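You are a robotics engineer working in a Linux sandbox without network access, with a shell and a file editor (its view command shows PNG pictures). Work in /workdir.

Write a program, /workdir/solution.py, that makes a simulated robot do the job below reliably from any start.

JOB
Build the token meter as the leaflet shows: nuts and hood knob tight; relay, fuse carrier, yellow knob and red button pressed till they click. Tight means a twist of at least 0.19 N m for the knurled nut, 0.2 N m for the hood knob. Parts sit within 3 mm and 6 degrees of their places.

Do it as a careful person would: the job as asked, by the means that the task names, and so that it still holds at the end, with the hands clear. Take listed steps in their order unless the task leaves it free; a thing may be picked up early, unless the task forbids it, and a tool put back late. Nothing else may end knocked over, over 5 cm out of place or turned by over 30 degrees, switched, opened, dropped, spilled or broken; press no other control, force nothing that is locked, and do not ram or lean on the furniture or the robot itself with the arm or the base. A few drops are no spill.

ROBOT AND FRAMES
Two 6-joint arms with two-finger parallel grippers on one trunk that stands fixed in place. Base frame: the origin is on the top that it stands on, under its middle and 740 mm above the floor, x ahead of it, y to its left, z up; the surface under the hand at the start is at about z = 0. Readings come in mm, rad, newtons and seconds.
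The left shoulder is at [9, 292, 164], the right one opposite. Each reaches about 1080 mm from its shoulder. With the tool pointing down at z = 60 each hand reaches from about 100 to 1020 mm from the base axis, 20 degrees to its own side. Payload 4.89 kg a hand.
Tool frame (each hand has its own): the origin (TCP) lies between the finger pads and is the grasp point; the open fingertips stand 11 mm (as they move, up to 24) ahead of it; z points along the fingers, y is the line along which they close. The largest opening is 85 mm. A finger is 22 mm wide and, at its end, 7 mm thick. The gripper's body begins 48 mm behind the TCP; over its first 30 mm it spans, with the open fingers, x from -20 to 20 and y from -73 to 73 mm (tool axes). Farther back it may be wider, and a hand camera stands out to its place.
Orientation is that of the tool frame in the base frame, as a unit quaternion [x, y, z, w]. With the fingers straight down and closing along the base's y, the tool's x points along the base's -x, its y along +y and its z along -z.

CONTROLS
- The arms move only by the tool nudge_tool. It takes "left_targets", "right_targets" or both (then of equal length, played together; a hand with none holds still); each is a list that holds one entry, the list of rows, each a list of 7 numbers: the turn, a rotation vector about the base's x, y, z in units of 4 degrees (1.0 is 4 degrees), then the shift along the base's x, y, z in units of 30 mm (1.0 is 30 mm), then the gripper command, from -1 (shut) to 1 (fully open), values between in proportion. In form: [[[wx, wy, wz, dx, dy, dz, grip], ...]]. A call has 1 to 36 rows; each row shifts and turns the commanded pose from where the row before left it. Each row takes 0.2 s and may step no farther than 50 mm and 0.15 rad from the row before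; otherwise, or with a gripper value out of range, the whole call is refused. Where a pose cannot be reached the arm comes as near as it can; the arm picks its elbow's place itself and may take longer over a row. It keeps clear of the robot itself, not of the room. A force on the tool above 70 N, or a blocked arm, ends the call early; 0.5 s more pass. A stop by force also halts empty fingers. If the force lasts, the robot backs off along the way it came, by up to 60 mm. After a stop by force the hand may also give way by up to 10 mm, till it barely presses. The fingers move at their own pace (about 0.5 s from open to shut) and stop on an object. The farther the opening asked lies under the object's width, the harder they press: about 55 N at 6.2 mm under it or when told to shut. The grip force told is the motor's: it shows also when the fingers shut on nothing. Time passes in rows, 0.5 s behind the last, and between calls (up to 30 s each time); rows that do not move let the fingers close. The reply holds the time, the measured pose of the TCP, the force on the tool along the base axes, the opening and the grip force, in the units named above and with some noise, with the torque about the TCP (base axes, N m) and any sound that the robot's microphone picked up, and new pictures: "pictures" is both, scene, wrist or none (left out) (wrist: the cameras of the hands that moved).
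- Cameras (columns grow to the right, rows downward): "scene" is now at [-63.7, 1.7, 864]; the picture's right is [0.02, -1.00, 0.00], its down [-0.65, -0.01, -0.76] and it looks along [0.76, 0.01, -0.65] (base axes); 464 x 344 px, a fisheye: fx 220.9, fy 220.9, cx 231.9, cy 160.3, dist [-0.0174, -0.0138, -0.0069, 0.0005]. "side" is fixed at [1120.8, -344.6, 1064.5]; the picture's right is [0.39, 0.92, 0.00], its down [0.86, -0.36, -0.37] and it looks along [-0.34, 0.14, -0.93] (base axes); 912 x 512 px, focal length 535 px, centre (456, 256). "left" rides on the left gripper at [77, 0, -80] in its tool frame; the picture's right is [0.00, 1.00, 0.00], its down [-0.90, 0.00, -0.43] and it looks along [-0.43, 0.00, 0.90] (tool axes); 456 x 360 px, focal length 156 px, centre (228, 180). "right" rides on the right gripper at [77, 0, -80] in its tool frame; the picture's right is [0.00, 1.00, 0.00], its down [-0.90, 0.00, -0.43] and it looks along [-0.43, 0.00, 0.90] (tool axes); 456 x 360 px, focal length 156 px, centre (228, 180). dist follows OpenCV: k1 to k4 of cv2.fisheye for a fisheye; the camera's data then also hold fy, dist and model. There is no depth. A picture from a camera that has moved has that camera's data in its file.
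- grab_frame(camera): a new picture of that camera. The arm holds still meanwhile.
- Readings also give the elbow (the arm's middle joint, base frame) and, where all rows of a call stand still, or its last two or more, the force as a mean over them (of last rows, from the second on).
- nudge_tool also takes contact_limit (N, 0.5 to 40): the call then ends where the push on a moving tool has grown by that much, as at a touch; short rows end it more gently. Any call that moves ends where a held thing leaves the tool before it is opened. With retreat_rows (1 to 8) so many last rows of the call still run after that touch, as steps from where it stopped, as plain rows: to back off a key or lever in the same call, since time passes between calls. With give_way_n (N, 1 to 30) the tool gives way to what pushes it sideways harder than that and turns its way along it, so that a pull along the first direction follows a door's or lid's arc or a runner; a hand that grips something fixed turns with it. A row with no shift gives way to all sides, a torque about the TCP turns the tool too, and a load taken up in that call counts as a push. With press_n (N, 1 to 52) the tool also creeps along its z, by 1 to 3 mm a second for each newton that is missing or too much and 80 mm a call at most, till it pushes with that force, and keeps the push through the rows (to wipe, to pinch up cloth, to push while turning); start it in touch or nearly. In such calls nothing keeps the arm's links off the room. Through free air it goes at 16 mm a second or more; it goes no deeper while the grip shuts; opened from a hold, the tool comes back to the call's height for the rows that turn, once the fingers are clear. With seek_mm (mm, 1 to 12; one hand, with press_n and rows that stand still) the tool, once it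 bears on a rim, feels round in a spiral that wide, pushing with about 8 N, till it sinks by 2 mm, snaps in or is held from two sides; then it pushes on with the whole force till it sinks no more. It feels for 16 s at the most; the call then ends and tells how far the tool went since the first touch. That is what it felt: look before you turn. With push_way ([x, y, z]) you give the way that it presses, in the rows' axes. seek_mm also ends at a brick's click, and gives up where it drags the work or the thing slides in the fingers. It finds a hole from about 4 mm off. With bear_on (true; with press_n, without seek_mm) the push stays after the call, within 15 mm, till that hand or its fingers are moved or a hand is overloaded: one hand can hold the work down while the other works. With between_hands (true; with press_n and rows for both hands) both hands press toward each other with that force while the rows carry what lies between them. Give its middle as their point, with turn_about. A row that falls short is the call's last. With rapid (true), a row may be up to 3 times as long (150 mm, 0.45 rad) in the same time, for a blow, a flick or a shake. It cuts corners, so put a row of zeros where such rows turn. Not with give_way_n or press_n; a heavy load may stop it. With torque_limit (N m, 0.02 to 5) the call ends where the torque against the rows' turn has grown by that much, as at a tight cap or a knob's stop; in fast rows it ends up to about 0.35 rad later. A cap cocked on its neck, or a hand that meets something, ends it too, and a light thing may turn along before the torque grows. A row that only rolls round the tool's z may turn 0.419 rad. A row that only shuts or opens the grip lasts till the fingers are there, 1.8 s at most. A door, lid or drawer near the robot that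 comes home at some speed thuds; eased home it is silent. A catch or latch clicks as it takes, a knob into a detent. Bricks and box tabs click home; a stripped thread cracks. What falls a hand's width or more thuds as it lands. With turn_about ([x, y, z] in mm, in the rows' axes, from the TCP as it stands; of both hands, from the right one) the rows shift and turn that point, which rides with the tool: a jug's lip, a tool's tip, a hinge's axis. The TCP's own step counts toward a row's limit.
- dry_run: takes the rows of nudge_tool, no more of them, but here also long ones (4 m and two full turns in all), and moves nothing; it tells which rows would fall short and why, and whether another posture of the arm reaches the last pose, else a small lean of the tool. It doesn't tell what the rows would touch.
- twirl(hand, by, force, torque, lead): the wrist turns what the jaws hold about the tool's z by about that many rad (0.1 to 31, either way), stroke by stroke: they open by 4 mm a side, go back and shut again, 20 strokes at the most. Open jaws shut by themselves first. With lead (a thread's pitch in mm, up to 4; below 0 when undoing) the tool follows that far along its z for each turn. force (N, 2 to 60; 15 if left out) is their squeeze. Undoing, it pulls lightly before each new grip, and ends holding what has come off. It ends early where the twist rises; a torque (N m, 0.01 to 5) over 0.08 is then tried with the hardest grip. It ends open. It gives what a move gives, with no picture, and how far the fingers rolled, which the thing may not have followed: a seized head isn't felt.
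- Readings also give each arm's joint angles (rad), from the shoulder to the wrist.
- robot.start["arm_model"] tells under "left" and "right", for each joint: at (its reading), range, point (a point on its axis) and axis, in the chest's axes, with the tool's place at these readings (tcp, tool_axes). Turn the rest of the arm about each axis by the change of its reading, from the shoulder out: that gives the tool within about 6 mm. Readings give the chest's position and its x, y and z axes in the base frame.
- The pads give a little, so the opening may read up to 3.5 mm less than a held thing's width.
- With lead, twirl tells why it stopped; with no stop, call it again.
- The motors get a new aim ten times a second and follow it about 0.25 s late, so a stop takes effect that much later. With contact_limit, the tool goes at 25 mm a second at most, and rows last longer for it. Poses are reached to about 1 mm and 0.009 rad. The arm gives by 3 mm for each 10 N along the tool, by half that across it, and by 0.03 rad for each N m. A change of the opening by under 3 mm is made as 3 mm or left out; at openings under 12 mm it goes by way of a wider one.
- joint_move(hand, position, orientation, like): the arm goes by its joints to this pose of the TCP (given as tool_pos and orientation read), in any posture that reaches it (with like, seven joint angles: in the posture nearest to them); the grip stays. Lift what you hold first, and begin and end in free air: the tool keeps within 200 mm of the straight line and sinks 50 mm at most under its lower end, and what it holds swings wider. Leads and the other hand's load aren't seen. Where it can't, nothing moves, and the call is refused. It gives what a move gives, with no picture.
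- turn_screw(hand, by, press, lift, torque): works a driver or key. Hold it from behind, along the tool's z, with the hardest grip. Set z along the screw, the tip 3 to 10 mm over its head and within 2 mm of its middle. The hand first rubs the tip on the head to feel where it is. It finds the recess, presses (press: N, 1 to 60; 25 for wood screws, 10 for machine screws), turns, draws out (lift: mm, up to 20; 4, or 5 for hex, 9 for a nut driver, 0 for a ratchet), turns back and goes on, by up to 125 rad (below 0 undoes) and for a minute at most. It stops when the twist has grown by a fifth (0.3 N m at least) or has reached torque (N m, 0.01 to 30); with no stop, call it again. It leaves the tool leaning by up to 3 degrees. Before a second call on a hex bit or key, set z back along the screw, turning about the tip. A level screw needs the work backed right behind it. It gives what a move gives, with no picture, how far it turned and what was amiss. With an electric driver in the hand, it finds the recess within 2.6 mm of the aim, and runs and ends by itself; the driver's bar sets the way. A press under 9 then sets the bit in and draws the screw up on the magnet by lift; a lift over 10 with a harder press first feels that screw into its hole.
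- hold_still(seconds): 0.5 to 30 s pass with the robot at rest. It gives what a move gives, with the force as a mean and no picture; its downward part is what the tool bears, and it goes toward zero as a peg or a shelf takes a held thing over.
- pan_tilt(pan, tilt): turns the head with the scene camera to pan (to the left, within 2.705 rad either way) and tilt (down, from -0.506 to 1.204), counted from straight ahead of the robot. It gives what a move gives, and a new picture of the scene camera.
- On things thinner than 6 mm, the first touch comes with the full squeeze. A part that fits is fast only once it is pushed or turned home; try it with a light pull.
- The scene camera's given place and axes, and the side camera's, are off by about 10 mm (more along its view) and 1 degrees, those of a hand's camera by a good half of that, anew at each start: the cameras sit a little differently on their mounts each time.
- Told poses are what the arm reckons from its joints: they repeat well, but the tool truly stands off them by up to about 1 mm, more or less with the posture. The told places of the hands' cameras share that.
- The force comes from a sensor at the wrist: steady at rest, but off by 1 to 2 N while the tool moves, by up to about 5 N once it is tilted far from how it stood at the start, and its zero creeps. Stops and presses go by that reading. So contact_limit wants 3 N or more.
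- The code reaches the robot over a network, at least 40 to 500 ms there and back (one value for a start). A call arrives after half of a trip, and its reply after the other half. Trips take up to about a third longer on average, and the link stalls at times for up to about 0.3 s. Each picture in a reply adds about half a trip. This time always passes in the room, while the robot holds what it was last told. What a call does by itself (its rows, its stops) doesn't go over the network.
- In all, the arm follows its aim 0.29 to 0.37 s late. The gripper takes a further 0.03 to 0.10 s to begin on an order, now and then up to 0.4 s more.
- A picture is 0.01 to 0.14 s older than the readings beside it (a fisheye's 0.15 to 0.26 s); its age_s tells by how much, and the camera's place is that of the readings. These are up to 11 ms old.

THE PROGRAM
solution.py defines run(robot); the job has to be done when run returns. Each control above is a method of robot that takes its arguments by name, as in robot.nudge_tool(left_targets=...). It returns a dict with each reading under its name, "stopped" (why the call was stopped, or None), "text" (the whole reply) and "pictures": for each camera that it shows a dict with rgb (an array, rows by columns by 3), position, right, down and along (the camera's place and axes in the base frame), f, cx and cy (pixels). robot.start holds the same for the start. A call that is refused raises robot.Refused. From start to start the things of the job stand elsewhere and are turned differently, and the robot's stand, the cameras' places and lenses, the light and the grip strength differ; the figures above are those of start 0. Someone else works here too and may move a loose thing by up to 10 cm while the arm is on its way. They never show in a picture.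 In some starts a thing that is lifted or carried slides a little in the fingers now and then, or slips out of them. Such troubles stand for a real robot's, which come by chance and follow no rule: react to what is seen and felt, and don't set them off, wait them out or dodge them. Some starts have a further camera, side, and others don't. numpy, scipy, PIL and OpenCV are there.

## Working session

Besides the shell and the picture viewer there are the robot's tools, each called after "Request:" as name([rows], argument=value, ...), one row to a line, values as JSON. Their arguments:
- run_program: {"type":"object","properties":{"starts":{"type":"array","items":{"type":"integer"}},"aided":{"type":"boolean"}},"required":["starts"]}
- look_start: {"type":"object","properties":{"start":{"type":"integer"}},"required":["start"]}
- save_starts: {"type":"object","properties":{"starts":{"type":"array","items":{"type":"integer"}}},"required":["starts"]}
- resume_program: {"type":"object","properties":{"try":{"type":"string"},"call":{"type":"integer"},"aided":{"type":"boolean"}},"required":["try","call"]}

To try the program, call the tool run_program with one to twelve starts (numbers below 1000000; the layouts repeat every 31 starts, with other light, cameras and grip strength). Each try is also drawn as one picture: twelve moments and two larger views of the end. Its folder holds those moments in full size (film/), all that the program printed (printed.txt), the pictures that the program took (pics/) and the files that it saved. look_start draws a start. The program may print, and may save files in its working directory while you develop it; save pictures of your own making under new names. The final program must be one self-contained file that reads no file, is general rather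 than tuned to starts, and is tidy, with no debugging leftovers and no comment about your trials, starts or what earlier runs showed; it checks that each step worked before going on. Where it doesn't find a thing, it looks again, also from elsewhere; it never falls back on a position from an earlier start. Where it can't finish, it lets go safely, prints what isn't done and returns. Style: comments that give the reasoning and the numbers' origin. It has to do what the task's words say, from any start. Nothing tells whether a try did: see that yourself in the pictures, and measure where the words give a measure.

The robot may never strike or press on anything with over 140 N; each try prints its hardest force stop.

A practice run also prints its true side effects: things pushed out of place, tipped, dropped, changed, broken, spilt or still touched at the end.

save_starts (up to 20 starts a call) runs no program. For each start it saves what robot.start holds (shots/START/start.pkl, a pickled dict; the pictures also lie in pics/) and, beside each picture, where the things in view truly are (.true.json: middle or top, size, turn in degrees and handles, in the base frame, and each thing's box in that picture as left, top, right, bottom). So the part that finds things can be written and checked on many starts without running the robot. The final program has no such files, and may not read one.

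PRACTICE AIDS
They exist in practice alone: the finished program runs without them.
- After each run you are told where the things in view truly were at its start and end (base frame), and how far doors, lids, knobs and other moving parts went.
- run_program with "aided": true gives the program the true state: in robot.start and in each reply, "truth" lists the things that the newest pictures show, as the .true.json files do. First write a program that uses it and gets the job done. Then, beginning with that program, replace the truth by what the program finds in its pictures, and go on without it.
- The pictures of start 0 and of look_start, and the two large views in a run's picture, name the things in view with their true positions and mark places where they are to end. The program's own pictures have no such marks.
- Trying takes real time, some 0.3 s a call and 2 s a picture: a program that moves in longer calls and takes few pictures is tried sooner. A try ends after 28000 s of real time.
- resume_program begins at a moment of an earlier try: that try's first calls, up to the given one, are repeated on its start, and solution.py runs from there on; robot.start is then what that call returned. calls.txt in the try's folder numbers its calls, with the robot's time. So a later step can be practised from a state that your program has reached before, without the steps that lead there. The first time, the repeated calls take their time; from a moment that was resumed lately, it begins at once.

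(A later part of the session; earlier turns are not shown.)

```bash
cd /workdir && cat src/m6a_colour.py src/m7_bench.py
```

```text
# ---------------------------------------------------------------- finding things by colour

# Each paint from shade to glare, as a camera shows it where it shows the mat like MAT. The last
# orange is that of the cover's handle as seen through the cover.
MAT = (97, 148, 190)
PAINTS = {
    'grey': ((35, 42, 45), (110, 128, 133), (250, 255, 255)),
    'white': ((110, 122, 126), (255, 255, 255)),
    'beige': ((55, 60, 52), (183, 190, 172), (255, 255, 242)),
    'black': ((0, 2, 6), (6, 18, 34), (50, 60, 70)),
    'green': ((3, 20, 8), (15, 75, 35), (50, 135, 85), (120, 165, 150)),
    'blue': ((0, 12, 60), (10, 48, 135), (50, 122, 215), (160, 208, 253)),
    'red': ((70, 10, 15), (190, 40, 45), (253, 180, 190)),
    'orange': ((110, 55, 20), (225, 145, 55), (250, 205, 150), (195, 185, 178)),
    'brass': ((35, 35, 12), (107, 88, 25), (225, 195, 100), (250, 245, 215)),
    'yellow': ((70, 65, 15), (225, 215, 70), (255, 255, 190)),
}


def tones(rgb, mat):
    """Two colour ratios and the lightness against the mat. Adding 40 calms the dark pixels."""
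    logs = np.log(np.asarray(rgb, np.float32) + 40)
    light = logs.mean(-1) - np.log(np.float32(mat) + 40).mean()
    return np.array([logs[..., 0] - logs[..., 1], logs[..., 1] - logs[..., 2], light / 3])


def likeness(seen, wanted, width):
    """From 0 to 1, how near each seen tone comes to any of the wanted ones."""
    miss = functools.reduce(np.minimum, (sum((a - b) ** 2 for a, b in zip(seen, tone))
                                         for tone in wanted))
    return 1 / (1 + (miss / width ** 2) ** 2)


def covered(pixels, size):
    """A mask of the convex hull round these pixels."""
    hull = cv2.convexHull(np.ascontiguousarray(pixels, np.int32))
    return cv2.fillConvexPoly(np.zeros(size, np.uint8), hull, 1) > 0


class Colours:
    """For each pixel of a picture, how much speaks for a paint and against the mat."""

    def __init__(self, rgb, fingers):
        # Glare and shade change the mat's colour, but smoothly, while things have sharp outlines.
        logs = np.log(cv2.GaussianBlur(rgb, (0, 0), 1.2) + 40)
        slope = np.hypot(cv2.Sobel(logs, -1, 1, 0), cv2.Sobel(logs, -1, 0, 1)).max(-1) / 8
        blueness = logs[..., 2:] - logs[..., :2]
        blue = (blueness > (0.12, 0.04)).all(-1) & (blueness[..., 0] < 0.9) & (rgb[..., 2] > 50)
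        smooth = np.uint8(blue & (slope < 0.02) & ~fingers)
        patches = cv2.connectedComponents(smooth, connectivity=4)[1]
        areas = np.r_[0, np.bincount(patches.ravel())[1:]]
        self.bare = (areas > max(0.1 * areas.max(), 300))[patches]
        self.table, mat = np.ones(self.bare.shape, bool), np.float32(MAT)
        if self.bare.any():
            self.table = covered(np.argwhere(self.bare)[:, ::-1], self.bare.shape)
            mat = np.median(rgb[self.bare], 0)
        self.rgb, self.fingers, self.reference, self.known = rgb, fingers, mat, {}
        self.tones = tones(cv2.GaussianBlur(rgb, (3, 3), 0.6), mat)
        local = mat
        weights = np.float32(self.bare)
        for size in ((81, 81), (25, 25)):
            local = ((cv2.blur(rgb * weights[..., None], size) + 0.03 * local)
                     / (cv2.blur(weights, size)[..., None] + 0.03))
        self.mat = self.shaded(local)

    def shaded(self, colour):
        """How near each pixel comes to this colour of the picture, in light or shadow."""
        shades = (tones(colour * shade, self.reference) for shade in (0.5, 0.65, 0.8, 1, 1.1))
        return likeness(self.tones, shades, 0.08)

    def explained(self, paint, where, sought):
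        """How well a thing of that paint, seen where the mask is set, explains each pixel."""
        # Greys differ in lightness alone, so against them only what this picture shows counts.
        if sought in ('black', 'white') and paint in ('grey', 'white', 'beige') and where.any():
            return where * self.shaded(np.median(self.rgb[where], 0))
        return where * self.like(PAINTS[paint])

    def like(self, marks):
        """How near each pixel comes to the scale that runs through these colours."""
        if marks not in self.known:
            scale = np.vstack([np.linspace(a, b, 6) for a, b in zip(marks, marks[1:])])
            self.known[marks] = likeness(self.tones, tones(scale, MAT).T, 0.14)
        return self.known[marks]

    def evidence(self, paint, rival):
        """From -1 to 1. rival tells how well each pixel is explained by something else."""
        like = self.like(PAINTS[paint])
        found = like - rival - 0.3 * (1 - like) * (1 - rival)
        return np.where(self.bare, np.minimum(found, -0.5), found)


def silhouette(view, T, boxes):
    """The pixels that these boxes cover, and two more all round."""
    mask = np.zeros(view.rgb.shape[:2], bool)
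    for b in boxes:
        ends = np.array(box_lines(b))
        points = apply(T, np.linspace(ends[:, 0], ends[:, 1], 12).reshape(-1, 3))
        points = points[apply(inv(view.camera), points)[:, 2] > 5]
        if len(points):
            mask |= covered(view.project(points), mask.shape)
    return cv2.dilate(np.uint8(mask), np.ones((5, 5), np.uint8)) > 0


class Search:
    """Looks for one kind of thing in some views.

    The blanked things are left out of the pictures. On the backdrop's things, which the part may
    lie against, only what differs from their own paint counts.
    """

    def __init__(self, kind, views, blanked=(), backdrop=()):
        self.kind, self.views, self.images = kind, views, []
        for view in views:
            colours = view.colours
            shown, rival = colours.table.copy(), colours.mat
            for thing in backdrop:
                for paint, boxes in thing.kind.coats():
                    there = silhouette(view, thing.pose, boxes) & ~colours.fingers
                    shown |= there
                    rival = np.maximum(rival, colours.explained(paint, there, kind.paints[0]))
            shown &= ~colours.fingers
            for T, boxes in (solid for thing in blanked for solid in thing.solids()):
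                shown &= ~silhouette(view, T, boxes)
            layers = [shown * colours.evidence(paint, rival) for paint in kind.paints]
            self.images.append(np.float32(np.dstack([*layers, shown])))

    def read(self, k, points):
        """The evidence for both paints, and whether the place is shown at all."""
        view = self.views[k]
        pixels = view.project(points)
        inside = (np.abs(pixels - view.centre) < view.centre).all(-1, keepdims=True)
        return sample(self.images[k], pixels) * inside

    def leads(self, area, heights, chance=lambda points: 1):
        """Points at these heights where the paints gather in all views, the likeliest first."""
        ticks = (np.arange(*ends, 4.0) for ends in area)
        grid = np.stack(np.meshgrid(*ticks, heights), -1)
        read = sum(np.stack([layers[..., :2].max(-1), layers[..., 2]])
                   for layers in (self.read(k, grid) for k in range(len(self.views))))
        width = np.ptp(self.kind.shape.edges(np.zeros(3), 5)[0], axis=0)[:2].mean()
        found = cv2.GaussianBlur(np.maximum(read[0] / (read[1] + 0.5), 0), (0, 0), width / 16)
        grid, found = grid.reshape(-1, 3)[found.ravel() > 0.02], found[found > 0.02]
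        found = found * chance(grid)
        while found.any():
            place = grid[found.argmax()]
            note('lead', place, found.max())  #D
            yield place
            found[np.linalg.norm((grid - place)[:, :2], axis=1) < width / 2 + 18] = 0

    def contrast(self, T, offsets=np.zeros((1, 3))):
        """For each offset from the pose T, how much more paint lies in the outline than round it.

        It is near 1 for a perfect match, and near 0 on bare mat or inside a larger patch.
        """
        shape, size = self.kind.shape, np.array(self.kind.size)
        middle, rim = size * (0, 0, 0.5), 2.5 + 0.04 * size.max()
        radius = np.linalg.norm(size) / 2 + rim
        grid = np.mgrid[-radius:radius:0.6 * rim, -radius:radius:0.6 * rim].reshape(2, -1).T
        sums = np.zeros((2, 2, len(offsets)))
        for k, view in enumerate(self.views):
            eye = apply(inv(T), view.camera[:3, 3])
            across = np.linalg.svd([middle - eye])[2][1:]
            rays = middle - eye + grid @ across
            inner, outer = shape.depths(eye, rays), shape.depths(eye, rays, rim)
            hit = np.isfinite(inner.min(1))
            near = np.isfinite(outer.min(1)) & ~hit
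            for j, (depths, chosen) in enumerate(((inner, hit), (outer, near))):
                depths = depths[chosen]
                points = apply(T, eye + rays[chosen] * depths.min(1, keepdims=True))
                read = self.read(k, points + offsets[:, None])
                paint = np.where(depths.argmin(1) > 0, read[..., 1], read[..., 0])
                sums[j] += np.array([paint.sum(1), read[..., 2].sum(1)]) / max(len(points), 1)
        # What is hardly shown must not score high.
        inside, around = sums[:, 0] / (sums[:, 1] + 0.25)
        return (inside - around) / 2

    def improve(self, frame, rest, turns, *ticks):
        """The best contrast among these turns and shifts of the frame, and that frame."""
        offsets = np.array(list(itertools.product(*ticks)))
        scores = np.array([self.contrast(frame @ spin @ rest, offsets) for spin in turns])
        i, j = np.unravel_index(scores.argmax(), scores.shape)
        return scores[i, j], shift(*offsets[j]) @ frame @ turns[i]

    def level_poses(self, area, rests):
        """The poses in which the part matches best if it rests in one of these ways."""
        kind, rough = self.kind, []
        ticks = np.linspace(-1, 1, 7) * (0.25 * max(kind.size) + 4)
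        for rest in rests:
            yaws = range(0, 360 // (len(kind.turns) if abs(rest[2, 2]) > 0.7 else 1), 15)
            low, high = (corner[2] for corner in extent(kind, rest))
            for lead in itertools.islice(self.leads(area, [0.4 * low + 0.6 * high]), 6):
                turns = [turn('z', yaw) for yaw in yaws]
                rough.append((*self.improve(flat(*lead[:2]), rest, turns, ticks, ticks, [0]), rest))
        for _, frame, rest in sorted(rough, key=lambda found: -found[0])[:2 + len(rests)]:
            for scale in (2, 4, 8):
                turns = [turn('z', yaw / scale) for yaw in range(-24, 25, 12)]
                frame = self.improve(frame, rest, turns, ticks / scale, ticks / scale, [0])[1]
            yield frame @ rest

    def free_poses(self, point):
        """For each way up, the poses near the point in which the part matches best."""
        kind = self.kind
        span = 0.15 * max(kind.size) + 4
        wide, near = (np.linspace(-span, span, count) for count in (5, 3))
        for tilt, spin in itertools.product(range(0, 31 if kind is HOOD else 181, 30), range(0, 360, 45)):
            if spin >= 360 / len(kind.turns) or spin and tilt in (0, 180):
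                continue
            rest = turn('y', tilt) @ turn('z', spin) @ shift(z=-kind.size[2] / 2)
            # The colours alone hardly tell a half turn; the edges do.
            for half in (0, 180):
                turns = [turn('z', half + yaw) for yaw in range(0, 180, 15)]
                frame = self.improve(shift(*point), rest, turns, wide, wide, wide)[1]
                for scale in (3, 4, 8, 12):
                    turns = [turn(axis, angle / scale) for axis in 'xyz' for angle in (-40, 40)]
                    score, frame = self.improve(frame, rest, [np.eye(4), *turns], *[near / scale] * 3)
                yield score, frame @ rest


# ---------------------------------------------------------------- what stands where

AREA = ((440, 1040), (-760, 400))   # where the hands can work, in x and y
SURE = 0.9                          # a match this good is the part; see Bench.match


def as_seen(view, step, T):
    """The pose that looks to the view as T would look to its camera moved by that step."""
    return view.camera @ inv(nudged(view.camera, step)) @ T


def calibrate_on_fingers(hand, views):
    """Finds how the camera sits on the hand from where it sees the pads."""
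    def fit(mount, spread, reaches):
        hand.mount = mount
        step, share = align(lambda x: [(view, pad_edges(view.gap), as_seen(view, x, view.tool), ())
                                       for view in views], spread, reaches)
        return share, nudged(mount, step)

    starts = itertools.product(range(-12, 13, 4), range(-12, 13, 4), range(-18, 19, 9))
    rough = max((fit(shift(*start), (8, 8, 12, 0.1, 0.1, 0.1), (6, 4, 2)) for start in starts),
                key=lambda found: found[0])
    share, hand.mount = fit(rough[1], (8, 8, 12, 0.6, 0.6, 0.6), (2, 1.5, 1.5))
    note('mount', hand.side, six(hand.mount), share)  #D


def around(point, reach=170):
    return [(at - reach, at + reach) for at in point[:2]]


class Bench:
    """The leaflet, the plate and the parts, as they were last seen."""

    def __init__(self):
        self.leaflet = self.plate = None
        self.things = []

    def fitted(self):
        return [thing for thing in self.things if thing.fitted]

    def loose(self):
        return [thing for thing in self.things if not thing.fitted]

    def base_of(self, step):
        return next(thing for thing in self.fitted() if thing.kind is step.base)

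    def room(self, *without, spare=0):
        """All that the arms keep clear of. Till the leaflet is found it may be anywhere."""
        leaflet = (self.leaflet.solids(spare) if self.leaflet
                   else [(np.eye(4), [box(700, 0, 740, 1600, 0, 275)])])
        return Solids([(np.eye(4), FURNITURE), *leaflet,
                       *(solid for t in self.things if t not in without for solid in t.solids())])

    def screens(self, view, thing, T):
        """What may hide the thing, if it stood in the pose T."""
        near = [t for t in self.things if t is not thing
                and apart(t.pose, T)[0] < 60 + max(t.kind.size) + max(thing.kind.size)]
        return [(view.tool, view.fingers), *((t.pose, t.kind.shape) for t in near)]

    def refine(self, thing, T, views, reaches):
        """Fits the thing's edges, starting from T. Returns its pose and the share of them found."""
        frame, rest = stance(thing.kind, T)
        if lies_flat(thing.kind, T):
            frame, spread = flat(*frame[:2, 3], yaw_of(frame)), (5, 5, 0.1, 0.01, 0.01, 5)
        else:
            spread = (5, 5, 4, 12, 12, 12)
        screens = [self.screens(view, thing, T) for view in views]
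        step, share = align(lambda x: [(view, thing.kind.shape, nudged(frame, x) @ rest, hiding)
                                       for view, hiding in zip(views, screens)], spread, reaches)
        return nudged(frame, step) @ rest, share

    def search(self, thing, views):
        """A search by colour in which the other things cannot be taken for this one."""
        others = [t for t in self.things if t is not thing]
        backdrop = [t for t in others if thing.lost and t.kind is not thing.kind]
        leaflet = [self.leaflet] if self.leaflet else []
        return Search(thing.kind, views, [t for t in others + leaflet if t not in backdrop], backdrop)

    def match(self, thing, T, search):
        """How well colours and edges agree with a pose near T, and that pose.

        The contrast counts twice and the share of edges once. Shadows and other things seldom
        pass 0.8, while the part itself gives about 1.5.
        """
        # The colours place a large thing less exactly than a small one.
        wide = (20, 14, 9) if thing.kind is LEAFLET else ()
        T, share = self.refine(thing, T, search.views, (*wide, 5, 3, 2, 1.5))
        return 2 * search.contrast(T)[0] + share, T

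    def find(self, thing, views, area, ways):
        """The best match in the area for a thing that rests in one of these ways."""
        search, found = self.search(thing, views), [(0.0, thing.pose)]
        for T in search.level_poses(area, ways):
            frame, rest = stance(thing.kind, T)
            # The colours alone hardly tell a quarter or half turn; the edges do.
            yaws = (0, 90) if thing.kind in BLOCKS else (0,) if 180 in thing.kind.turns else (0, 180)
            for yaw in yaws:
                found.append(self.match(thing, frame @ turn('z', yaw) @ rest, search))
        note('find', thing.kind.name, sorted(round(f[0], 2) for f in found)[::-1][:4], six(max(found, key=lambda match: match[0])[1]))  #D
        return max(found, key=lambda match: match[0])

    def take_stock(self, kinds, views):
        """Finds these parts anew, the large ones first. Returns whether all are beyond doubt."""
        self.things = []
        for kind in sorted(kinds, key=lambda kind: -np.prod(kind.size)):
            thing = Thing(kind, np.eye(4))
            ways = [rests(kind)[k] for k in ((2, 0) if kind in BLOCKS else (0,))]
            score, thing.pose = self.find(thing, views, AREA, ways)
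            if score > 0.7 * SURE:
                thing.lost = score < SURE
                self.things.append(thing)
        return sum(not thing.lost for thing in self.things) == len(kinds)

    def recognise(self, thing, views):
        """Finds a loose part that stands as it did, where it was or nearby."""
        score, T = self.match(thing, thing.pose, self.search(thing, views))
        note('recognise', thing.kind.name, score, change(thing.pose, T))  #D
        if score < 1.3 * SURE:
            other = self.find(thing, views, around(T[:3, 3]), [stance(thing.kind, T)[1]])
            if other[0] > score + 0.2:
                score, T = other
        if score > SURE:
            thing.pose = T
        return score > SURE

    def traces(self, thing, views, area):
        """Points at which a lost part may be: on the mat or on other things, and likely nearby."""
        size, room, at = thing.kind.size, self.room(thing), thing.middle()

        def chance(points):
            support = np.minimum(room.distance_to_points(points), points[:, 2])
            away = np.linalg.norm((points - at)[:, :2], axis=1)
            return (support < min(size) + 6) / (1 + (away / 200) ** 2)

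        return self.search(thing, views).leads(area, np.arange(4, 100, 8) + size[2] / 4, chance)

    def judge(self, thing, T, search):
        """Like match, but it tells one way up from another, whose outline may be much the same.

        Edges count against a pose if they cross what should be plain faces. So does reaching
        into the mat, while lying flat on it is a little likelier than any slant.
        """
        kind, views = thing.kind, search.views
        score, T = self.match(thing, self.refine(thing, T, views, (7, 5, 3))[0], search)
        stray, own = sum(view.stray_edges(kind.shape, T, self.screens(view, thing, T))
                         for view in views)
        sunk = max(-1.5 - apply(T, kind.shape.edges(np.zeros(3), 2)[0])[:, 2].min(), 0)
        DETAIL.append((score - stray / (own + 20) - 0.05 * sunk + 0.04 * lies_flat(kind, T), T, score, stray / (own + 20), search.contrast(T)[0], sunk))  #D
        return score - stray / (own + 20) - 0.05 * sunk + 0.04 * lies_flat(kind, T), T

    def hole_shade(self, thing, T, views):
        """How much darker the middle of a knob's foot is than the face round it.

        A plain face stays under 0.1 and the hole for the shaft passes 0.2, so an end that no view
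        shows counts as 0.15.
        """
        circle = np.array([turn('z', angle)[:3, 0] for angle in range(0, 360, 15)])
        shades = []
        for view in views:
            facing = unit(apply(inv(T), view.camera[:3, 3]))[2] < -0.4
            if facing and view.shows(T[None, :3, 3], self.screens(view, thing, T)).all():
                middle, face = (sample(view.rgb, view.project(apply(T, radius * circle))).mean(-1)
                                for radius in (1.8, 6.5))
                shades.append(1 - (np.quantile(middle, 0.25) + 10) / (np.median(face) + 10))
        note('hole', np.array(shades))  #D
        return np.mean(shades or 0.15)

    def identify(self, thing, views, point):
        """Finds from close views how a lost part lies round the point. Returns score and pose."""
        kind, search, starts = thing.kind, self.search(thing, views), []
        rough = sorted(search.free_poses(point), key=lambda match: -match[0])
        for T in [T for contrast, T in rough[:30] if contrast > rough[0][0] - 0.15]:
            frame, rest = stance(kind, unrolled(kind, T))
            starts.append(T)
            if frame[2, 3] < 7 and frame[2, 2] > 0.9:
                starts.append(flat(*apply(T, (0, 0, kind.size[2] / 2))[:2], yaw_of(frame)) @ rest)
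        score, T = max((self.judge(thing, unrolled(kind, T), search) for T in starts),
                       key=lambda match: match[0])
        # Where the two ends look alike, the part is taken to point as it did.
        if kind in (*BLOCKS, MAGNET, RAIL) and T[:3, 2] @ thing.pose[:3, 2] < 0:
            T = turned_over(kind, T)
        if kind in KNOBS:
            T = max(T, turned_over(kind, T), key=lambda end: self.hole_shade(thing, end, views))
        note('identify', kind.name, score, six(stance(kind, unrolled(kind, T))[0]), stance(kind, unrolled(kind, T))[1][2, :3])  #D
        return score, unrolled(kind, T)

    def refresh(self, view, *known):
        """Looks for the other loose parts that are gone from where this view should show them."""
        for thing in self.loose():
            corners = np.array(list(itertools.product(*zip(*extent(thing.kind, thing.pose)))))
            if (thing not in known and not thing.lost and apart(view.camera, thing.pose)[0] < 380
                    and view.shows(corners, [(view.tool, view.fingers)]).all()
                    and Search(thing.kind, [view]).contrast(thing.pose)[0] < 0.05):
                self.recognise(thing, [view])

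    def close_meter(self):
        """What is under the hood can be forgotten."""
        self.things = [t for t in self.things if t.kind in (PLATE, HOOD) or not t.fitted]

    def move_meter(self, motion):
        for thing in self.fitted():
            thing.pose = motion @ thing.pose

    def measure_meter(self, views, reaches=(4, 2.5, 1.5, 1.5), camera=1e-3):
        """Fits the plate with all that is on it as one body. Returns whether it is there.

        The arm's reckoning is off by up to 1 mm, differently in each posture, so the meter is
        measured anew from where the hand is to work. With views from several sides the camera's
        place on the hand is corrected as well.
        """
        guides = [(view, t, self.screens(view, t, t.pose)) for view in views
                  for t in self.fitted() if t.kind in (PLATE, HOOD)]
        plate = self.plate.pose

        def motion(x):
            return plate @ flat(*x[6:9], x[9] - plate[2, 3]) @ inv(plate)

        x, share = align(lambda x: [(view, t.kind.shape, as_seen(view, x[:6], motion(x) @ t.pose),
                                     hiding) for view, t, hiding in guides],
                         np.r_[camera * np.array((2, 2, 2, 0.4, 0.4, 0.4)), 2, 2, 1, 0.15], reaches)
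        note('meter', x if camera > 0.1 else x[6:], share)  #D
        if share > 0.38:
            self.move_meter(motion(x))
            views[0].hand.mount = nudged(views[0].hand.mount, x[:6])
        return share > 0.38

    def measure_part(self, thing, view):
        """Fits one part of the meter by itself. Returns whether it is in its place."""
        T, screens = thing.pose, self.screens(view, thing, thing.pose)
        x, share = align(lambda x: [(view, thing.kind.shape, T @ flat(*x), screens)],
                         (2, 2, 2), (4, 3, 2, 1.5, 1.5))
        note('part', thing.kind.name, x, share)  #D
        there = share > 0.25 and math.hypot(*x[:2]) < 3.5
        if there:
            thing.pose = T @ flat(*x)
        return there

    def find_meter(self, views):
        """Searches for the meter round where it was, by its hood if that is on."""
        guide = [t for t in self.fitted() if t.kind in (PLATE, HOOD)][-1]
        everything, self.things = self.things, self.loose()
        height = guide.pose[2, 3]
        T = self.find(guide, views, around(guide.pose[:3, 3], 250), [shift(z=height)])[1]
        self.things, motion = everything, flat(*T[:2, 3], yaw_of(T), height) @ inv(guide.pose)
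        self.move_meter(motion)
        if not self.measure_meter(views, (9, 6, 4, 3, 2, 1.5)):
            self.move_meter(inv(motion))
```

```bash
cd /workdir && cat src/m8_job.py
```

```text
# ---------------------------------------------------------------- the job

PARKED = {'left': shift(500, 450, 380) @ DOWN, 'right': shift(560, -600, 340) @ DOWN}
CAMERA = shift(77, 0, -80)
# Points over which each hand takes a picture, so that every part shows in two or more.
STATIONS = {'right': ((680, -240), (860, -230), (860, -540), (650, -560)),
            'left': ((650, 170), (860, 240))}
OFFSETS = np.mgrid[-3:3.1:0.25, -3:3.1:0.25].reshape(2, -1).T   # where a seat may truly be
SQUEEZE = 12.0   # an opening this far under a part's width gives the full grip
TIGHT = 0.28     # N m; the job asks for 0.19 and 0.2, and the sensor is good to about 0.03
# The rolls between which the fingers work a nut. Beyond them they would strike the cover's handle.
STROKE = (-66, 34)
PATIENCE = 8     # failures in a row after which a part is given up


def overlooks(point, heights, headings=(0, 40, -40, 180), leans=(0, 10, 20, 30, 40)):
    """Tool poses from which the camera sees the point from that high over it, clear of the pads."""
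    for height, lean, heading in itertools.product(heights, leans, headings):
        back = height * math.tan(math.radians(7 + lean))
        yield (shift(*point) @ turn('z', heading) @ shift(-back, 0, height) @ turn('y', -lean)
               @ DOWN @ inv(CAMERA))


def nearest_first(point):
    return SIDES[::-1] if point[1] > 60 else SIDES


def close_looks(tool):
    """Tool poses from which the camera sees what lies between the fingers of that pose."""
    return (tool @ shift(-aside, 0, -back) for back in (50, 75, 100, 140)
            for aside in (65, 40, 20, 0))


def is_seated(thing, step, place):
    """Whether a loose part stands in its seat already, as when it was let go there."""
    offsets = (change(place @ turn('z', yaw), thing.pose) for yaw in thing.kind.turns)
    return any(math.hypot(*off[:2]) < 2.5 and off[2] < step.engaged
               and np.linalg.norm(off[3:]) < (5 if thing.kind.size[0] > 30 else 14)
               for off in offsets)


def take_as_upside_down(hand, thing):
    """Corrects the belief about a part whose two ends look alike, held or not."""
    thing.pose = turned_over(thing.kind, thing.pose)
    hand.load = [(turned_over(thing.kind, held), boxes) for held, boxes in hand.load]


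class Job:
    def __init__(self, robot):
        self.hands = {side: Hand(robot, side) for side in SIDES}
        self.bench = Bench()
        self.to_do = list(STEPS)
        self.surveys = 0
        self.misses = []   # the tool poses of the grasps that failed since the last good one

    def use(self, side):
        """That hand, once the other one is out of its way."""
        for other in self.hands.values():
            if other.side != side and apart(other.aim, PARKED[other.side])[0] > 5:
                other.travel(PARKED[other.side], self.bench.room())
        return self.hands[side]

    # ------------------------------------------------------------ looking

    def overlook(self, point, *poses, sides=None):
        """A picture of the point from the first of these overlooks for which a hand has room."""
        for side in sides or nearest_first(point):
            tools = np.array(list(overlooks(point, *poses)))
            tools = tools[clearance(side, tools, 85, self.bench.room()) > 4 * CLEAR]
            if len(tools):
                hand = self.use(side)
                hand.opening = 85.0
                return [hand.look(tools, self.bench.room())]
        return []

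    def surround(self, point, height, sides=None):
        """Pictures of the point from its left and its right."""
        return [view for way in (1, -1) for view in self.overlook(
            point[:2] - (0, 40 * way), [height], way * np.array((90, 60, 30, 0)), sides=sides)]

    def inspect(self, thing):
        """Close, slanting pictures of a part from as many sides as can be reached."""
        point, views = thing.middle(), []
        heights = (75 + max(thing.kind.size)) * np.array((1, 1.3, 1.7))
        for side in nearest_first(point):
            for heading in (0, 90, 180, -90) if len(views) < 3 else ():
                views += self.overlook(point, heights, heading + np.array((0, 30, -30)),
                                       (25, 40, 10), sides=[side])
        for view in views: keep('inspect', view, kind=thing.kind.name, pose=thing.pose)  #D
        return views

    def prepare(self):
        """Calibrates the cameras and finds the leaflet, the plate and the parts."""
        bench, views = self.bench, []
        for hand in self.hands.values():
            pair = [View(hand)]
            hand.opening = 40.0
            hand.rise(max(400 - hand.tool[2, 3], 0), 30, pictures='wrist')
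            pair.append(View(hand))
            calibrate_on_fingers(hand, pair)
            views += pair
        self.find_leaflet(views)
        self.find_parts()
        self.locate_meter()

    def find_leaflet(self, views):
        leaflet = Thing(LEAFLET, np.eye(4))
        # The plate and the hood side by side look a little like it, so the first match must be good.
        for height, enough in ((440, 1.8), (500, 1.7), (560, 1.4)):
            for point in ((560, -240), (700, -420), (700, -60)):
                views = views + self.overlook(point, [height], sides=['right'])
            score, leaflet.pose = self.bench.find(leaflet, views, ((330, 800), AREA[1]), [shift()])
            if score > enough * SURE:
                self.bench.leaflet = leaflet
                return
        raise Trouble('the leaflet, which the arms must keep clear of, was not found')

    def survey(self):
        """Pictures of the whole mat, from other places than the last time."""
        height, dx, dy = ((325, 0, 0), (250, 40, 130), (250, -40, -130))[self.surveys % 3]
        self.surveys += 1
        views = [view for side, points in STATIONS.items() for x, y in points
                 for view in self.overlook((x + dx, y + dy), [height], sides=[side])]
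        for view in views: keep('survey', view)  #D
        return views

    def find_parts(self):
        """Finds the plate and the parts. While one of them is doubtful, it adds more pictures."""
        bench, views = self.bench, []
        for _ in range(3):
            views += self.survey()
            if bench.take_stock([PLATE, *(step.kind for step in STEPS)], views):
                break
        bench.plate = next((thing for thing in bench.things if thing.kind is PLATE), None)
        if not bench.plate:
            raise Trouble('the back plate was not found')
        bench.plate.fitted, bench.plate.lost = True, False

    def locate_meter(self):
        """Measures the meter from all sides, and searches for it if it has been moved."""
        bench = self.bench
        for _ in range(3):
            at = bench.plate.pose[:3, 3]
            views = (self.overlook(at, [260], sides=['right']) + self.surround(at, 200, ['right'])
                     + self.overlook(at, [220], (150, -150), sides=['right']))
            for view in views: keep('plate', view, kind=PLATE.name, pose=bench.plate.pose)  #D
            if (bench.measure_meter(views, (6, 4, 3, 2, 1.5))
                    and bench.measure_meter(views, camera=1)):
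                return
            bench.find_meter(views)
        raise Trouble('the back plate is not to be found')

    def locate(self, kind):
        """Finds a loose part of that kind. Returns it and the pictures that show it."""
        bench = self.bench
        if not any(thing.kind is kind for thing in bench.loose()):
            bench.things.append(Thing(kind, bench.plate.pose, lost=True))
        thing = next(thing for thing in bench.loose() if thing.kind is kind)
        if not thing.lost:
            at = thing.pose[:3, 3]
            views = self.overlook(at[:2], [260])
            for view in views: keep('high', view, kind=kind.name, pose=thing.pose)  #D
            if views and (bench.recognise(thing, views)
                          or bench.recognise(thing, views + self.surround(at, 200))):
                bench.refresh(views[0], thing)
                return thing, views
        return thing, self.hunt(thing)

    def hunt(self, thing):
        """Looks for a part that may lie any way up: round where it was, then all over the mat."""
        bench, was, at = self.bench, thing.pose, thing.middle()
        thing.lost, height = True, 200 + 0.6 * max(thing.kind.size)
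        for area in (around(at, 250), AREA, AREA):
            views = (self.survey() if area is AREA
                     else self.overlook(at[:2], [height + 50]) + self.surround(at, height))
            for view in views: keep('around', view, kind=thing.kind.name, pose=thing.pose)  #D
            for point in itertools.islice(bench.traces(thing, views, area), 3) if views else ():
                thing.pose = shift(*(point - at)) @ was
                close = self.inspect(thing)
                note('trace', point, len(close)); dump(self, 'hunt', thing=bench.things.index(thing), point=point)  #D
                score, T = bench.identify(thing, close, point) if close else (0, was)
                if score > 1.2 * SURE:
                    thing.pose, thing.lost = T, False
                    return close
            thing.pose = was
        raise Trouble(f'the {thing.kind.name} was not found')

    # ------------------------------------------------------------ handling

    def take(self, thing, grasp, views):
        """Closes the fingers on the part. Returns a picture of it as it is gripped."""
        hand, bench, kind = self.use(grasp.side), self.bench, thing.kind
        # From close by one side will do, unless the part's height and slant are unknown too.
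        on_mat = lies_flat(kind, thing.pose)
        views = [] if on_mat else list(views)
        hand.opening = 85.0
        looks = [*close_looks(thing.pose @ grasp.tool), *overlooks(thing.middle(), (170, 220))]
        views.append(hand.look(looks, bench.room()))
        keep('close', views[-1], kind=kind.name, pose=thing.pose)  #D
        T, share = bench.refine(thing, thing.pose, views, (9, 6, 4, 3, 2, 1.5) if on_mat else (3, 2))
        note('close', change(thing.pose, T), share)  #D
        if share < 0.25:
            raise Trouble(f'the {kind.name} is not where it was seen')
        way = way_up(T @ grasp.tool)
        above = shift(*(40 * way)) @ T @ grasp.tool
        # Wider fingers hide less of the part, but on the meter there is no room for them.
        hand.grip(grasp.gap + 20 * on_mat)
        hand.travel(above, bench.room(), pictures='wrist')
        keep('above', View(hand), kind=kind.name, pose=T)  #D
        thing.pose, share = bench.refine(thing, T, [*views, View(hand)], (3, 2, 1.5, 1.5))
        note('above', change(T, thing.pose), share)  #D
        goal = thing.pose @ grasp.tool
        hand.opening = grasp.gap
        hand.settle(shift(*(40 * way)) @ goal)
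        if hand.lower(goal[2, 3], 5, way) and hand.tool[2, 3] > goal[2, 3] + grasp.slack:
            raise Trouble(f'the fingers met something over the {kind.name}')
        hand.grip(grasp.width - SQUEEZE, pictures='wrist')
        # The opening reads true to 0.4 mm; a round part may be gripped a little off its middle.
        closed, under = hand.gap, 0.4 + 0.03 * grasp.width
        if not (-under < closed - grasp.width < 2.5 if on_mat else abs(closed - grasp.width) < 5):
            hand.grip(grasp.gap)
            raise Trouble(f'the fingers closed to {closed} mm on the {kind.name}')
        # The pads square and centre the part across their faces.
        held = inv(grasp.tool)
        held[[0, 2], 3] = (inv(hand.tool) @ thing.pose)[[0, 2], 3]
        hand.load, hand.clicked, thing.lost = [(held, kind.bulk)], False, not on_mat
        keep('gripped', View(hand), kind=kind.name, pose=hand.tool @ held)  #D
        return View(hand)

    def lift(self, hand, thing):
        """Lifts the part off the mat, or clear of the meter's rods."""
        T = hand.tool @ hand.load[0][0]
        height = 40 if lies_flat(thing.kind, thing.pose) else 92 - extent(thing.kind, T)[0][2]
        # The heaviest part weighs under 4 N. More means that it is caught on something.
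        if hand.rise(max(height, 10), 5, contact_limit=8):
            thing.pose = hand.tool @ hand.load[0][0]
            self.release(hand)
            raise Trouble(f'the {thing.kind.name} is stuck')

    def set_down(self, hand, thing, spot):
        """Carries the part to that pose on the mat and lets go once it stands."""
        goal = spot @ inv(hand.load[0][0])
        hand.travel(shift(z=22) @ goal, self.bench.room(thing))
        hand.lower(goal[2, 3] - 10, 4)
        note('set down', hand.tool[2, 3] - goal[2, 3])  #D
        # If it touches too early or too late, it is not held as was thought.
        thing.pose, thing.lost = spot, thing.lost or abs(hand.tool[2, 3] - goal[2, 3]) > 2.5
        self.release(hand)

    def release(self, hand, play=7):
        """Opens by that much and takes the fingers straight up, out of the way."""
        hand.load = []
        hand.grip(hand.gap + play)
        hand.rise(max(40, 95 - hand.tool[2, 3]), 5)

    def seat(self, hand, thing, step, goal):
        """Lowers the part into its seat. Where it bears on the rim, it tries again a little aside.

        The measured place is good to about 1 mm, and the tightest seats have 0.5 mm of play. Each
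        miss rules out the places round it, and the likeliest place left is tried next. A touch
        below the rim means that the part has met the bevel round the seat.
        """
        chance, touches = np.exp(-(OFFSETS ** 2).sum(1) / 3), np.zeros((0, 3))
        near = np.linalg.norm(OFFSETS[:, None] - OFFSETS, axis=-1) < 0.7
        for k in range(12 if step.kind is HOOD else 30):
            dips = touches[:, 2].max(initial=0) - touches[:, 2]
            beside = np.linalg.norm(OFFSETS[:, None] - touches[:, :2], axis=-1) < 1.5
            offset = OFFSETS[(near @ (chance * (1 + 4 * beside[:, dips > 1.2].any(1)))).argmax()]
            hand.settle(shift(*offset, step.entry + 3) @ goal, 5)
            hand.lower(goal[2, 3] - 4)
            touches = np.vstack([touches, (hand.tool - goal)[:3, 3]])
            note('lowered', k, touches[-1])  #D
            if touches[-1, 2] < step.engaged:
                return
            for tried, left in ((touches[-1, :2], 0.1), (offset, 0.6)):
                chance[np.linalg.norm(OFFSETS - tried, axis=1) < 0.7] *= left
            hand.rise(step.entry + 3 - touches[-1, 2], 3)
        raise Trouble(f'the {step.kind.name} does not go into its seat')

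    def click_in(self, hand, thing, goal):
        """Presses the part till it clicks, and lets go."""
        kind, home = thing.kind, goal[2, 3]
        # The right way up, a block is a tight fit. Upside down it drops in, and never clicks.
        loose = hand.press(45, home + 1.5) < 13 and kind in BLOCKS
        hand.press(18 if loose else 45, home - 3)
        hand.ease_off()
        note('pressed', (hand.tool - goal)[:3, 3], loose, hand.clicked)  #D
        if hand.clicked or not loose:
            self.release(hand)
        if not hand.clicked and not loose:
            # It slid in the pads. The shut fingertips can push harder.
            top = pose(apply(thing.pose, (0, 0, kind.size[2] + fingertip(0))), goal[:3, :3])
            hand.grip(0)
            hand.settle(shift(z=18) @ top)
            hand.lower(top[2, 3] - 3)
            hand.press(55, top[2, 3] - 3)
            hand.ease_off()
            note('tip pressed', (hand.tool - top)[:3, 3], hand.clicked)  #D
            hand.rise(30)
        if not hand.clicked:
            if kind in BLOCKS:
                take_as_upside_down(hand, thing)
            raise Trouble(f'the {kind.name} does not click')

    def screw_down(self, hand, thing, goal):
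        """Turns the part down its thread of 1 mm pitch, stroke by stroke, till it is tight."""
        kind = thing.kind
        width, left = kind.grips[0].width, hand.tool[2, 3] - goal[2, 3]
        hand.load = []
        hand.grip(width + 4)
        # From here on the fingers turn about the thread's axis, wherever they held the part.
        on_axis = (thing.pose @ tool_for(kind.grips[0], 0, 0))[:3, 3]
        hand.settle(shift(z=left) @ pose(on_axis, goal[:3, :3]))
        centre = shift(z=-left) @ hand.aim
        for stroke in range(34):
            # The fingers stay high enough for their links to pass over the return rod.
            first, last = (shift(z=max(left, 2.5)) @ centre @ turn('z', a) for a in STROKE)
            hand.swing(first, width + 4, 20)
            idle = hand.twist
            # A light push starts the thread. Slow strokes near its end keep the stop gentle.
            snug = hand.swing(shift(z=-2 * (stroke < 4)) @ last, width - SQUEEZE,
                              14 if left > 0.7 else 6, torque_limit=0.12)
            left -= apart(first, hand.tool)[1] / 360
            note('stroke', apart(first, hand.tool)[1], snug, left, hand.twist - idle)  #D
            if hand.gap < width - 4.5:
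                raise Trouble(f'the {kind.name} is no longer between the fingers')
            # The rest goes in small steps, and the twist is read at rest after each.
            while snug and apart(hand.aim, last)[1] > 4:
                hand.move(hand.aim @ turn('z', 3))
                note('twist', apart(first, hand.tool)[1], hand.twist - idle)  #D
                snug = hand.twist - idle > 0.05
                if hand.twist - idle > TIGHT:
                    self.release(hand, 4)
                    if left > 2.5:
                        raise Trouble(f'the {kind.name} jams before the end of its thread')
                    return
        self.release(hand, 4)
        raise Trouble(f'the {kind.name} does not get tight')

    def insert(self, thing, step, end, gripped):
        """Brings the held part over its place and into its seat. Returns its pose when home."""
        hand, bench, kind = gripped.hand, self.bench, thing.kind
        base, held = bench.base_of(step), hand.load[0][0]
        place = inv(base.pose) @ end
        view = hand.look((shift(z=step.entry + z) @ end @ inv(held) for z in range(12, 120, 8)),
                         bench.room(thing))
        keep('held', view, kind=kind.name, pose=view.tool @ held)  #D
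        thing.pose = view.tool @ held
        if has_slid(gripped, view, kind.shape, held):
            raise Trouble(f'the {kind.name} has slid in the fingers')
        # The hood hides the whole plate, but its pegs guide it from 3 mm off.
        if kind is not HOOD and not bench.measure_meter([view]):
            raise Trouble('the meter is not where it was')
        if base is not bench.plate:
            bench.measure_part(base, view)
        self.seat(hand, thing, step, base.pose @ place @ inv(held))
        return base.pose @ place

    def finish(self, hand, thing, step, end):
        """Makes the seated part fast, lets go, and looks whether it sits in its place."""
        bench, goal = self.bench, end @ inv(hand.load[0][0])
        thing.pose = end
        if step.finish == 'screw':
            self.screw_down(hand, thing, goal)
        elif step.finish == 'click':
            try:
                self.click_in(hand, thing, goal)
            finally:
                thing.fitted = hand.clicked
        else:
            self.release(hand)
        # A click or a tight thread is proof enough.
        thing.fitted = step.finish != 'set'
        hand.opening = 85.0
        view = hand.look([*close_looks(goal), *overlooks(thing.middle(), (170, 220))], bench.room())
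        keep('fitted', view, kind=thing.kind.name, pose=thing.pose, plate=bench.plate.pose)  #D
        if not bench.measure_part(thing, view) and not thing.fitted:
            raise Trouble(f'the {thing.kind.name} does not sit in its place')
        thing.fitted = True

    # ------------------------------------------------------------ step by step

    def plan(self, thing, fits):
        """The next transfer.

        Only if there is no other may the elbow pass the leaflet more closely, or a grasp that
        has failed be tried again.
        """
        # On the open mat a single miss is chance, and no fault of the grasp.
        chance = len(self.misses) < 2 and lies_flat(thing.kind, thing.pose)
        for avoid, spare in itertools.product(([] if chance else self.misses, []), (0, -5)):
            room = self.bench.room(thing, spare=spare)
            for option in Transfers(thing, fits, room, avoid).options():
                return option
        raise Trouble(f'no hand can bring the {thing.kind.name} to its place')

    def transfer(self, thing, step, grasp, end, home, views):
        """Takes the part home, or to a spot on the mat. If it will not go home, it is put back."""
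        hand = self.hands[grasp.side]
        gripped = self.take(thing, grasp, views)
        self.lift(hand, thing)
        if not home:
            return self.set_down(hand, thing, end)
        try:
            self.finish(hand, thing, step, self.insert(thing, step, end, gripped))
        except Trouble as trouble:
            if hand.load and not isinstance(trouble, Slipped):
                note('putting back', trouble)  #D
                self.lift(hand, thing)
                self.set_down(hand, thing, gripped.tool @ hand.load[0][0])
            raise

    def advance(self, thing, views, step, only_fetch):
        """Moves the part once: to a better spot on the mat, or home. Returns whether it is done."""
        bench = self.bench
        if step.kind is HOOD and lies_flat(HOOD, thing.pose):
            # Once in the hand, the hood hides the meter.
            self.locate_meter()
        place = bench.base_of(step).pose @ step.place
        fits = list(fitting_choices(step.kind, place, bench.room(*bench.things)))
        if not fits:
            raise Trouble(f'no hand reaches the place of the {step.kind.name}')
        if step.finish != 'set' and is_seated(thing, step, place):
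            note('SEATED', change(place, thing.pose))  #D
            grasp, end = fits[0]
            thing.pose = shift(z=(thing.pose - end)[2, 3]) @ end
            self.finish(self.take(thing, grasp, views).hand, thing, step, end)
            return True
        grasp, end, home = self.plan(thing, fits)
        note('plan', thing.kind.name, grasp.side, round(math.degrees(math.acos(min(1, -(thing.pose @ grasp.tool)[2, 2])))), grasp.width, home, grasp.play, six(thing.pose), six(end))  #D
        if not (home and only_fetch):
            self.misses.append(thing.pose @ grasp.tool)
            self.transfer(thing, step, grasp, end, home, views)
            self.misses = []
        return home

    def do(self, step, only_fetch=False):
        """Repeats till the part is home. After any trouble it looks afresh at meter and part."""
        in_a_row = 0
        for _ in range(30):
            thing = None
            try:
                if in_a_row and step.kind is not HOOD:
                    self.locate_meter()
                thing, views = self.locate(step.kind)
                if self.advance(thing, views, step, only_fetch):
                    return
                in_a_row = 0
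            except Trouble as trouble:
                print(f'{step.kind.name}: {trouble}')
                note('TROUBLE', trouble)  #D
                for hand in self.hands.values():
                    if hand.load:
                        thing.pose = hand.tool @ hand.load[0][0]
                self.let_go()
                if thing and thing.fitted:
                    return
                if thing:
                    thing.lost = True
                in_a_row += 1
                if in_a_row == PATIENCE:
                    break
        raise Trouble(f'the {step.kind.name} could not be fitted')

    def let_go(self):
        """Puts down whatever a hand still holds, right where it is, and lifts low hands."""
        for hand in self.hands.values():
            with contextlib.suppress(Trouble):
                if hand.load and hand.gap > hand.opening + 2:
                    hand.lower(20, 4)
                    self.release(hand)
            hand.load = []
            with contextlib.suppress(Trouble):
                if hand.tool[2, 3] < 120:
                    hand.rise(50, 5, contact_limit=15)

    def build(self):
        if 'STATE' in globals(): restore(self); self.prepare = lambda: None  #D
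        self.prepare()
        while self.to_do:
            note('STEP', len(STEPS) - len(self.to_do), self.to_do[0].kind.name); dump(self)  #D
            if self.to_do[0].kind is HOOD:
                # The hood would bar the way to parts that lie far behind the meter.
                for step in self.to_do[1:]:
                    self.do(step, only_fetch=True)
            self.do(self.to_do[0])
            if self.to_do.pop(0).kind is HOOD:
                self.bench.close_meter()

    def withdraw(self):
        self.let_go()
        for side in SIDES:
            with contextlib.suppress(Trouble):
                self.use(side)


def run(robot):
    robot = Spy(robot)  #D
    job = Job(robot)
    try:
        job.build()
        print('The token meter is built.')
    except (Trouble, robot.Refused) as trouble:
        note(traceback.format_exc())  #D
        print(f'Stopped: {trouble}. Not fitted:', ', '.join(step.kind.name for step in job.to_do))
    job.withdraw()
```

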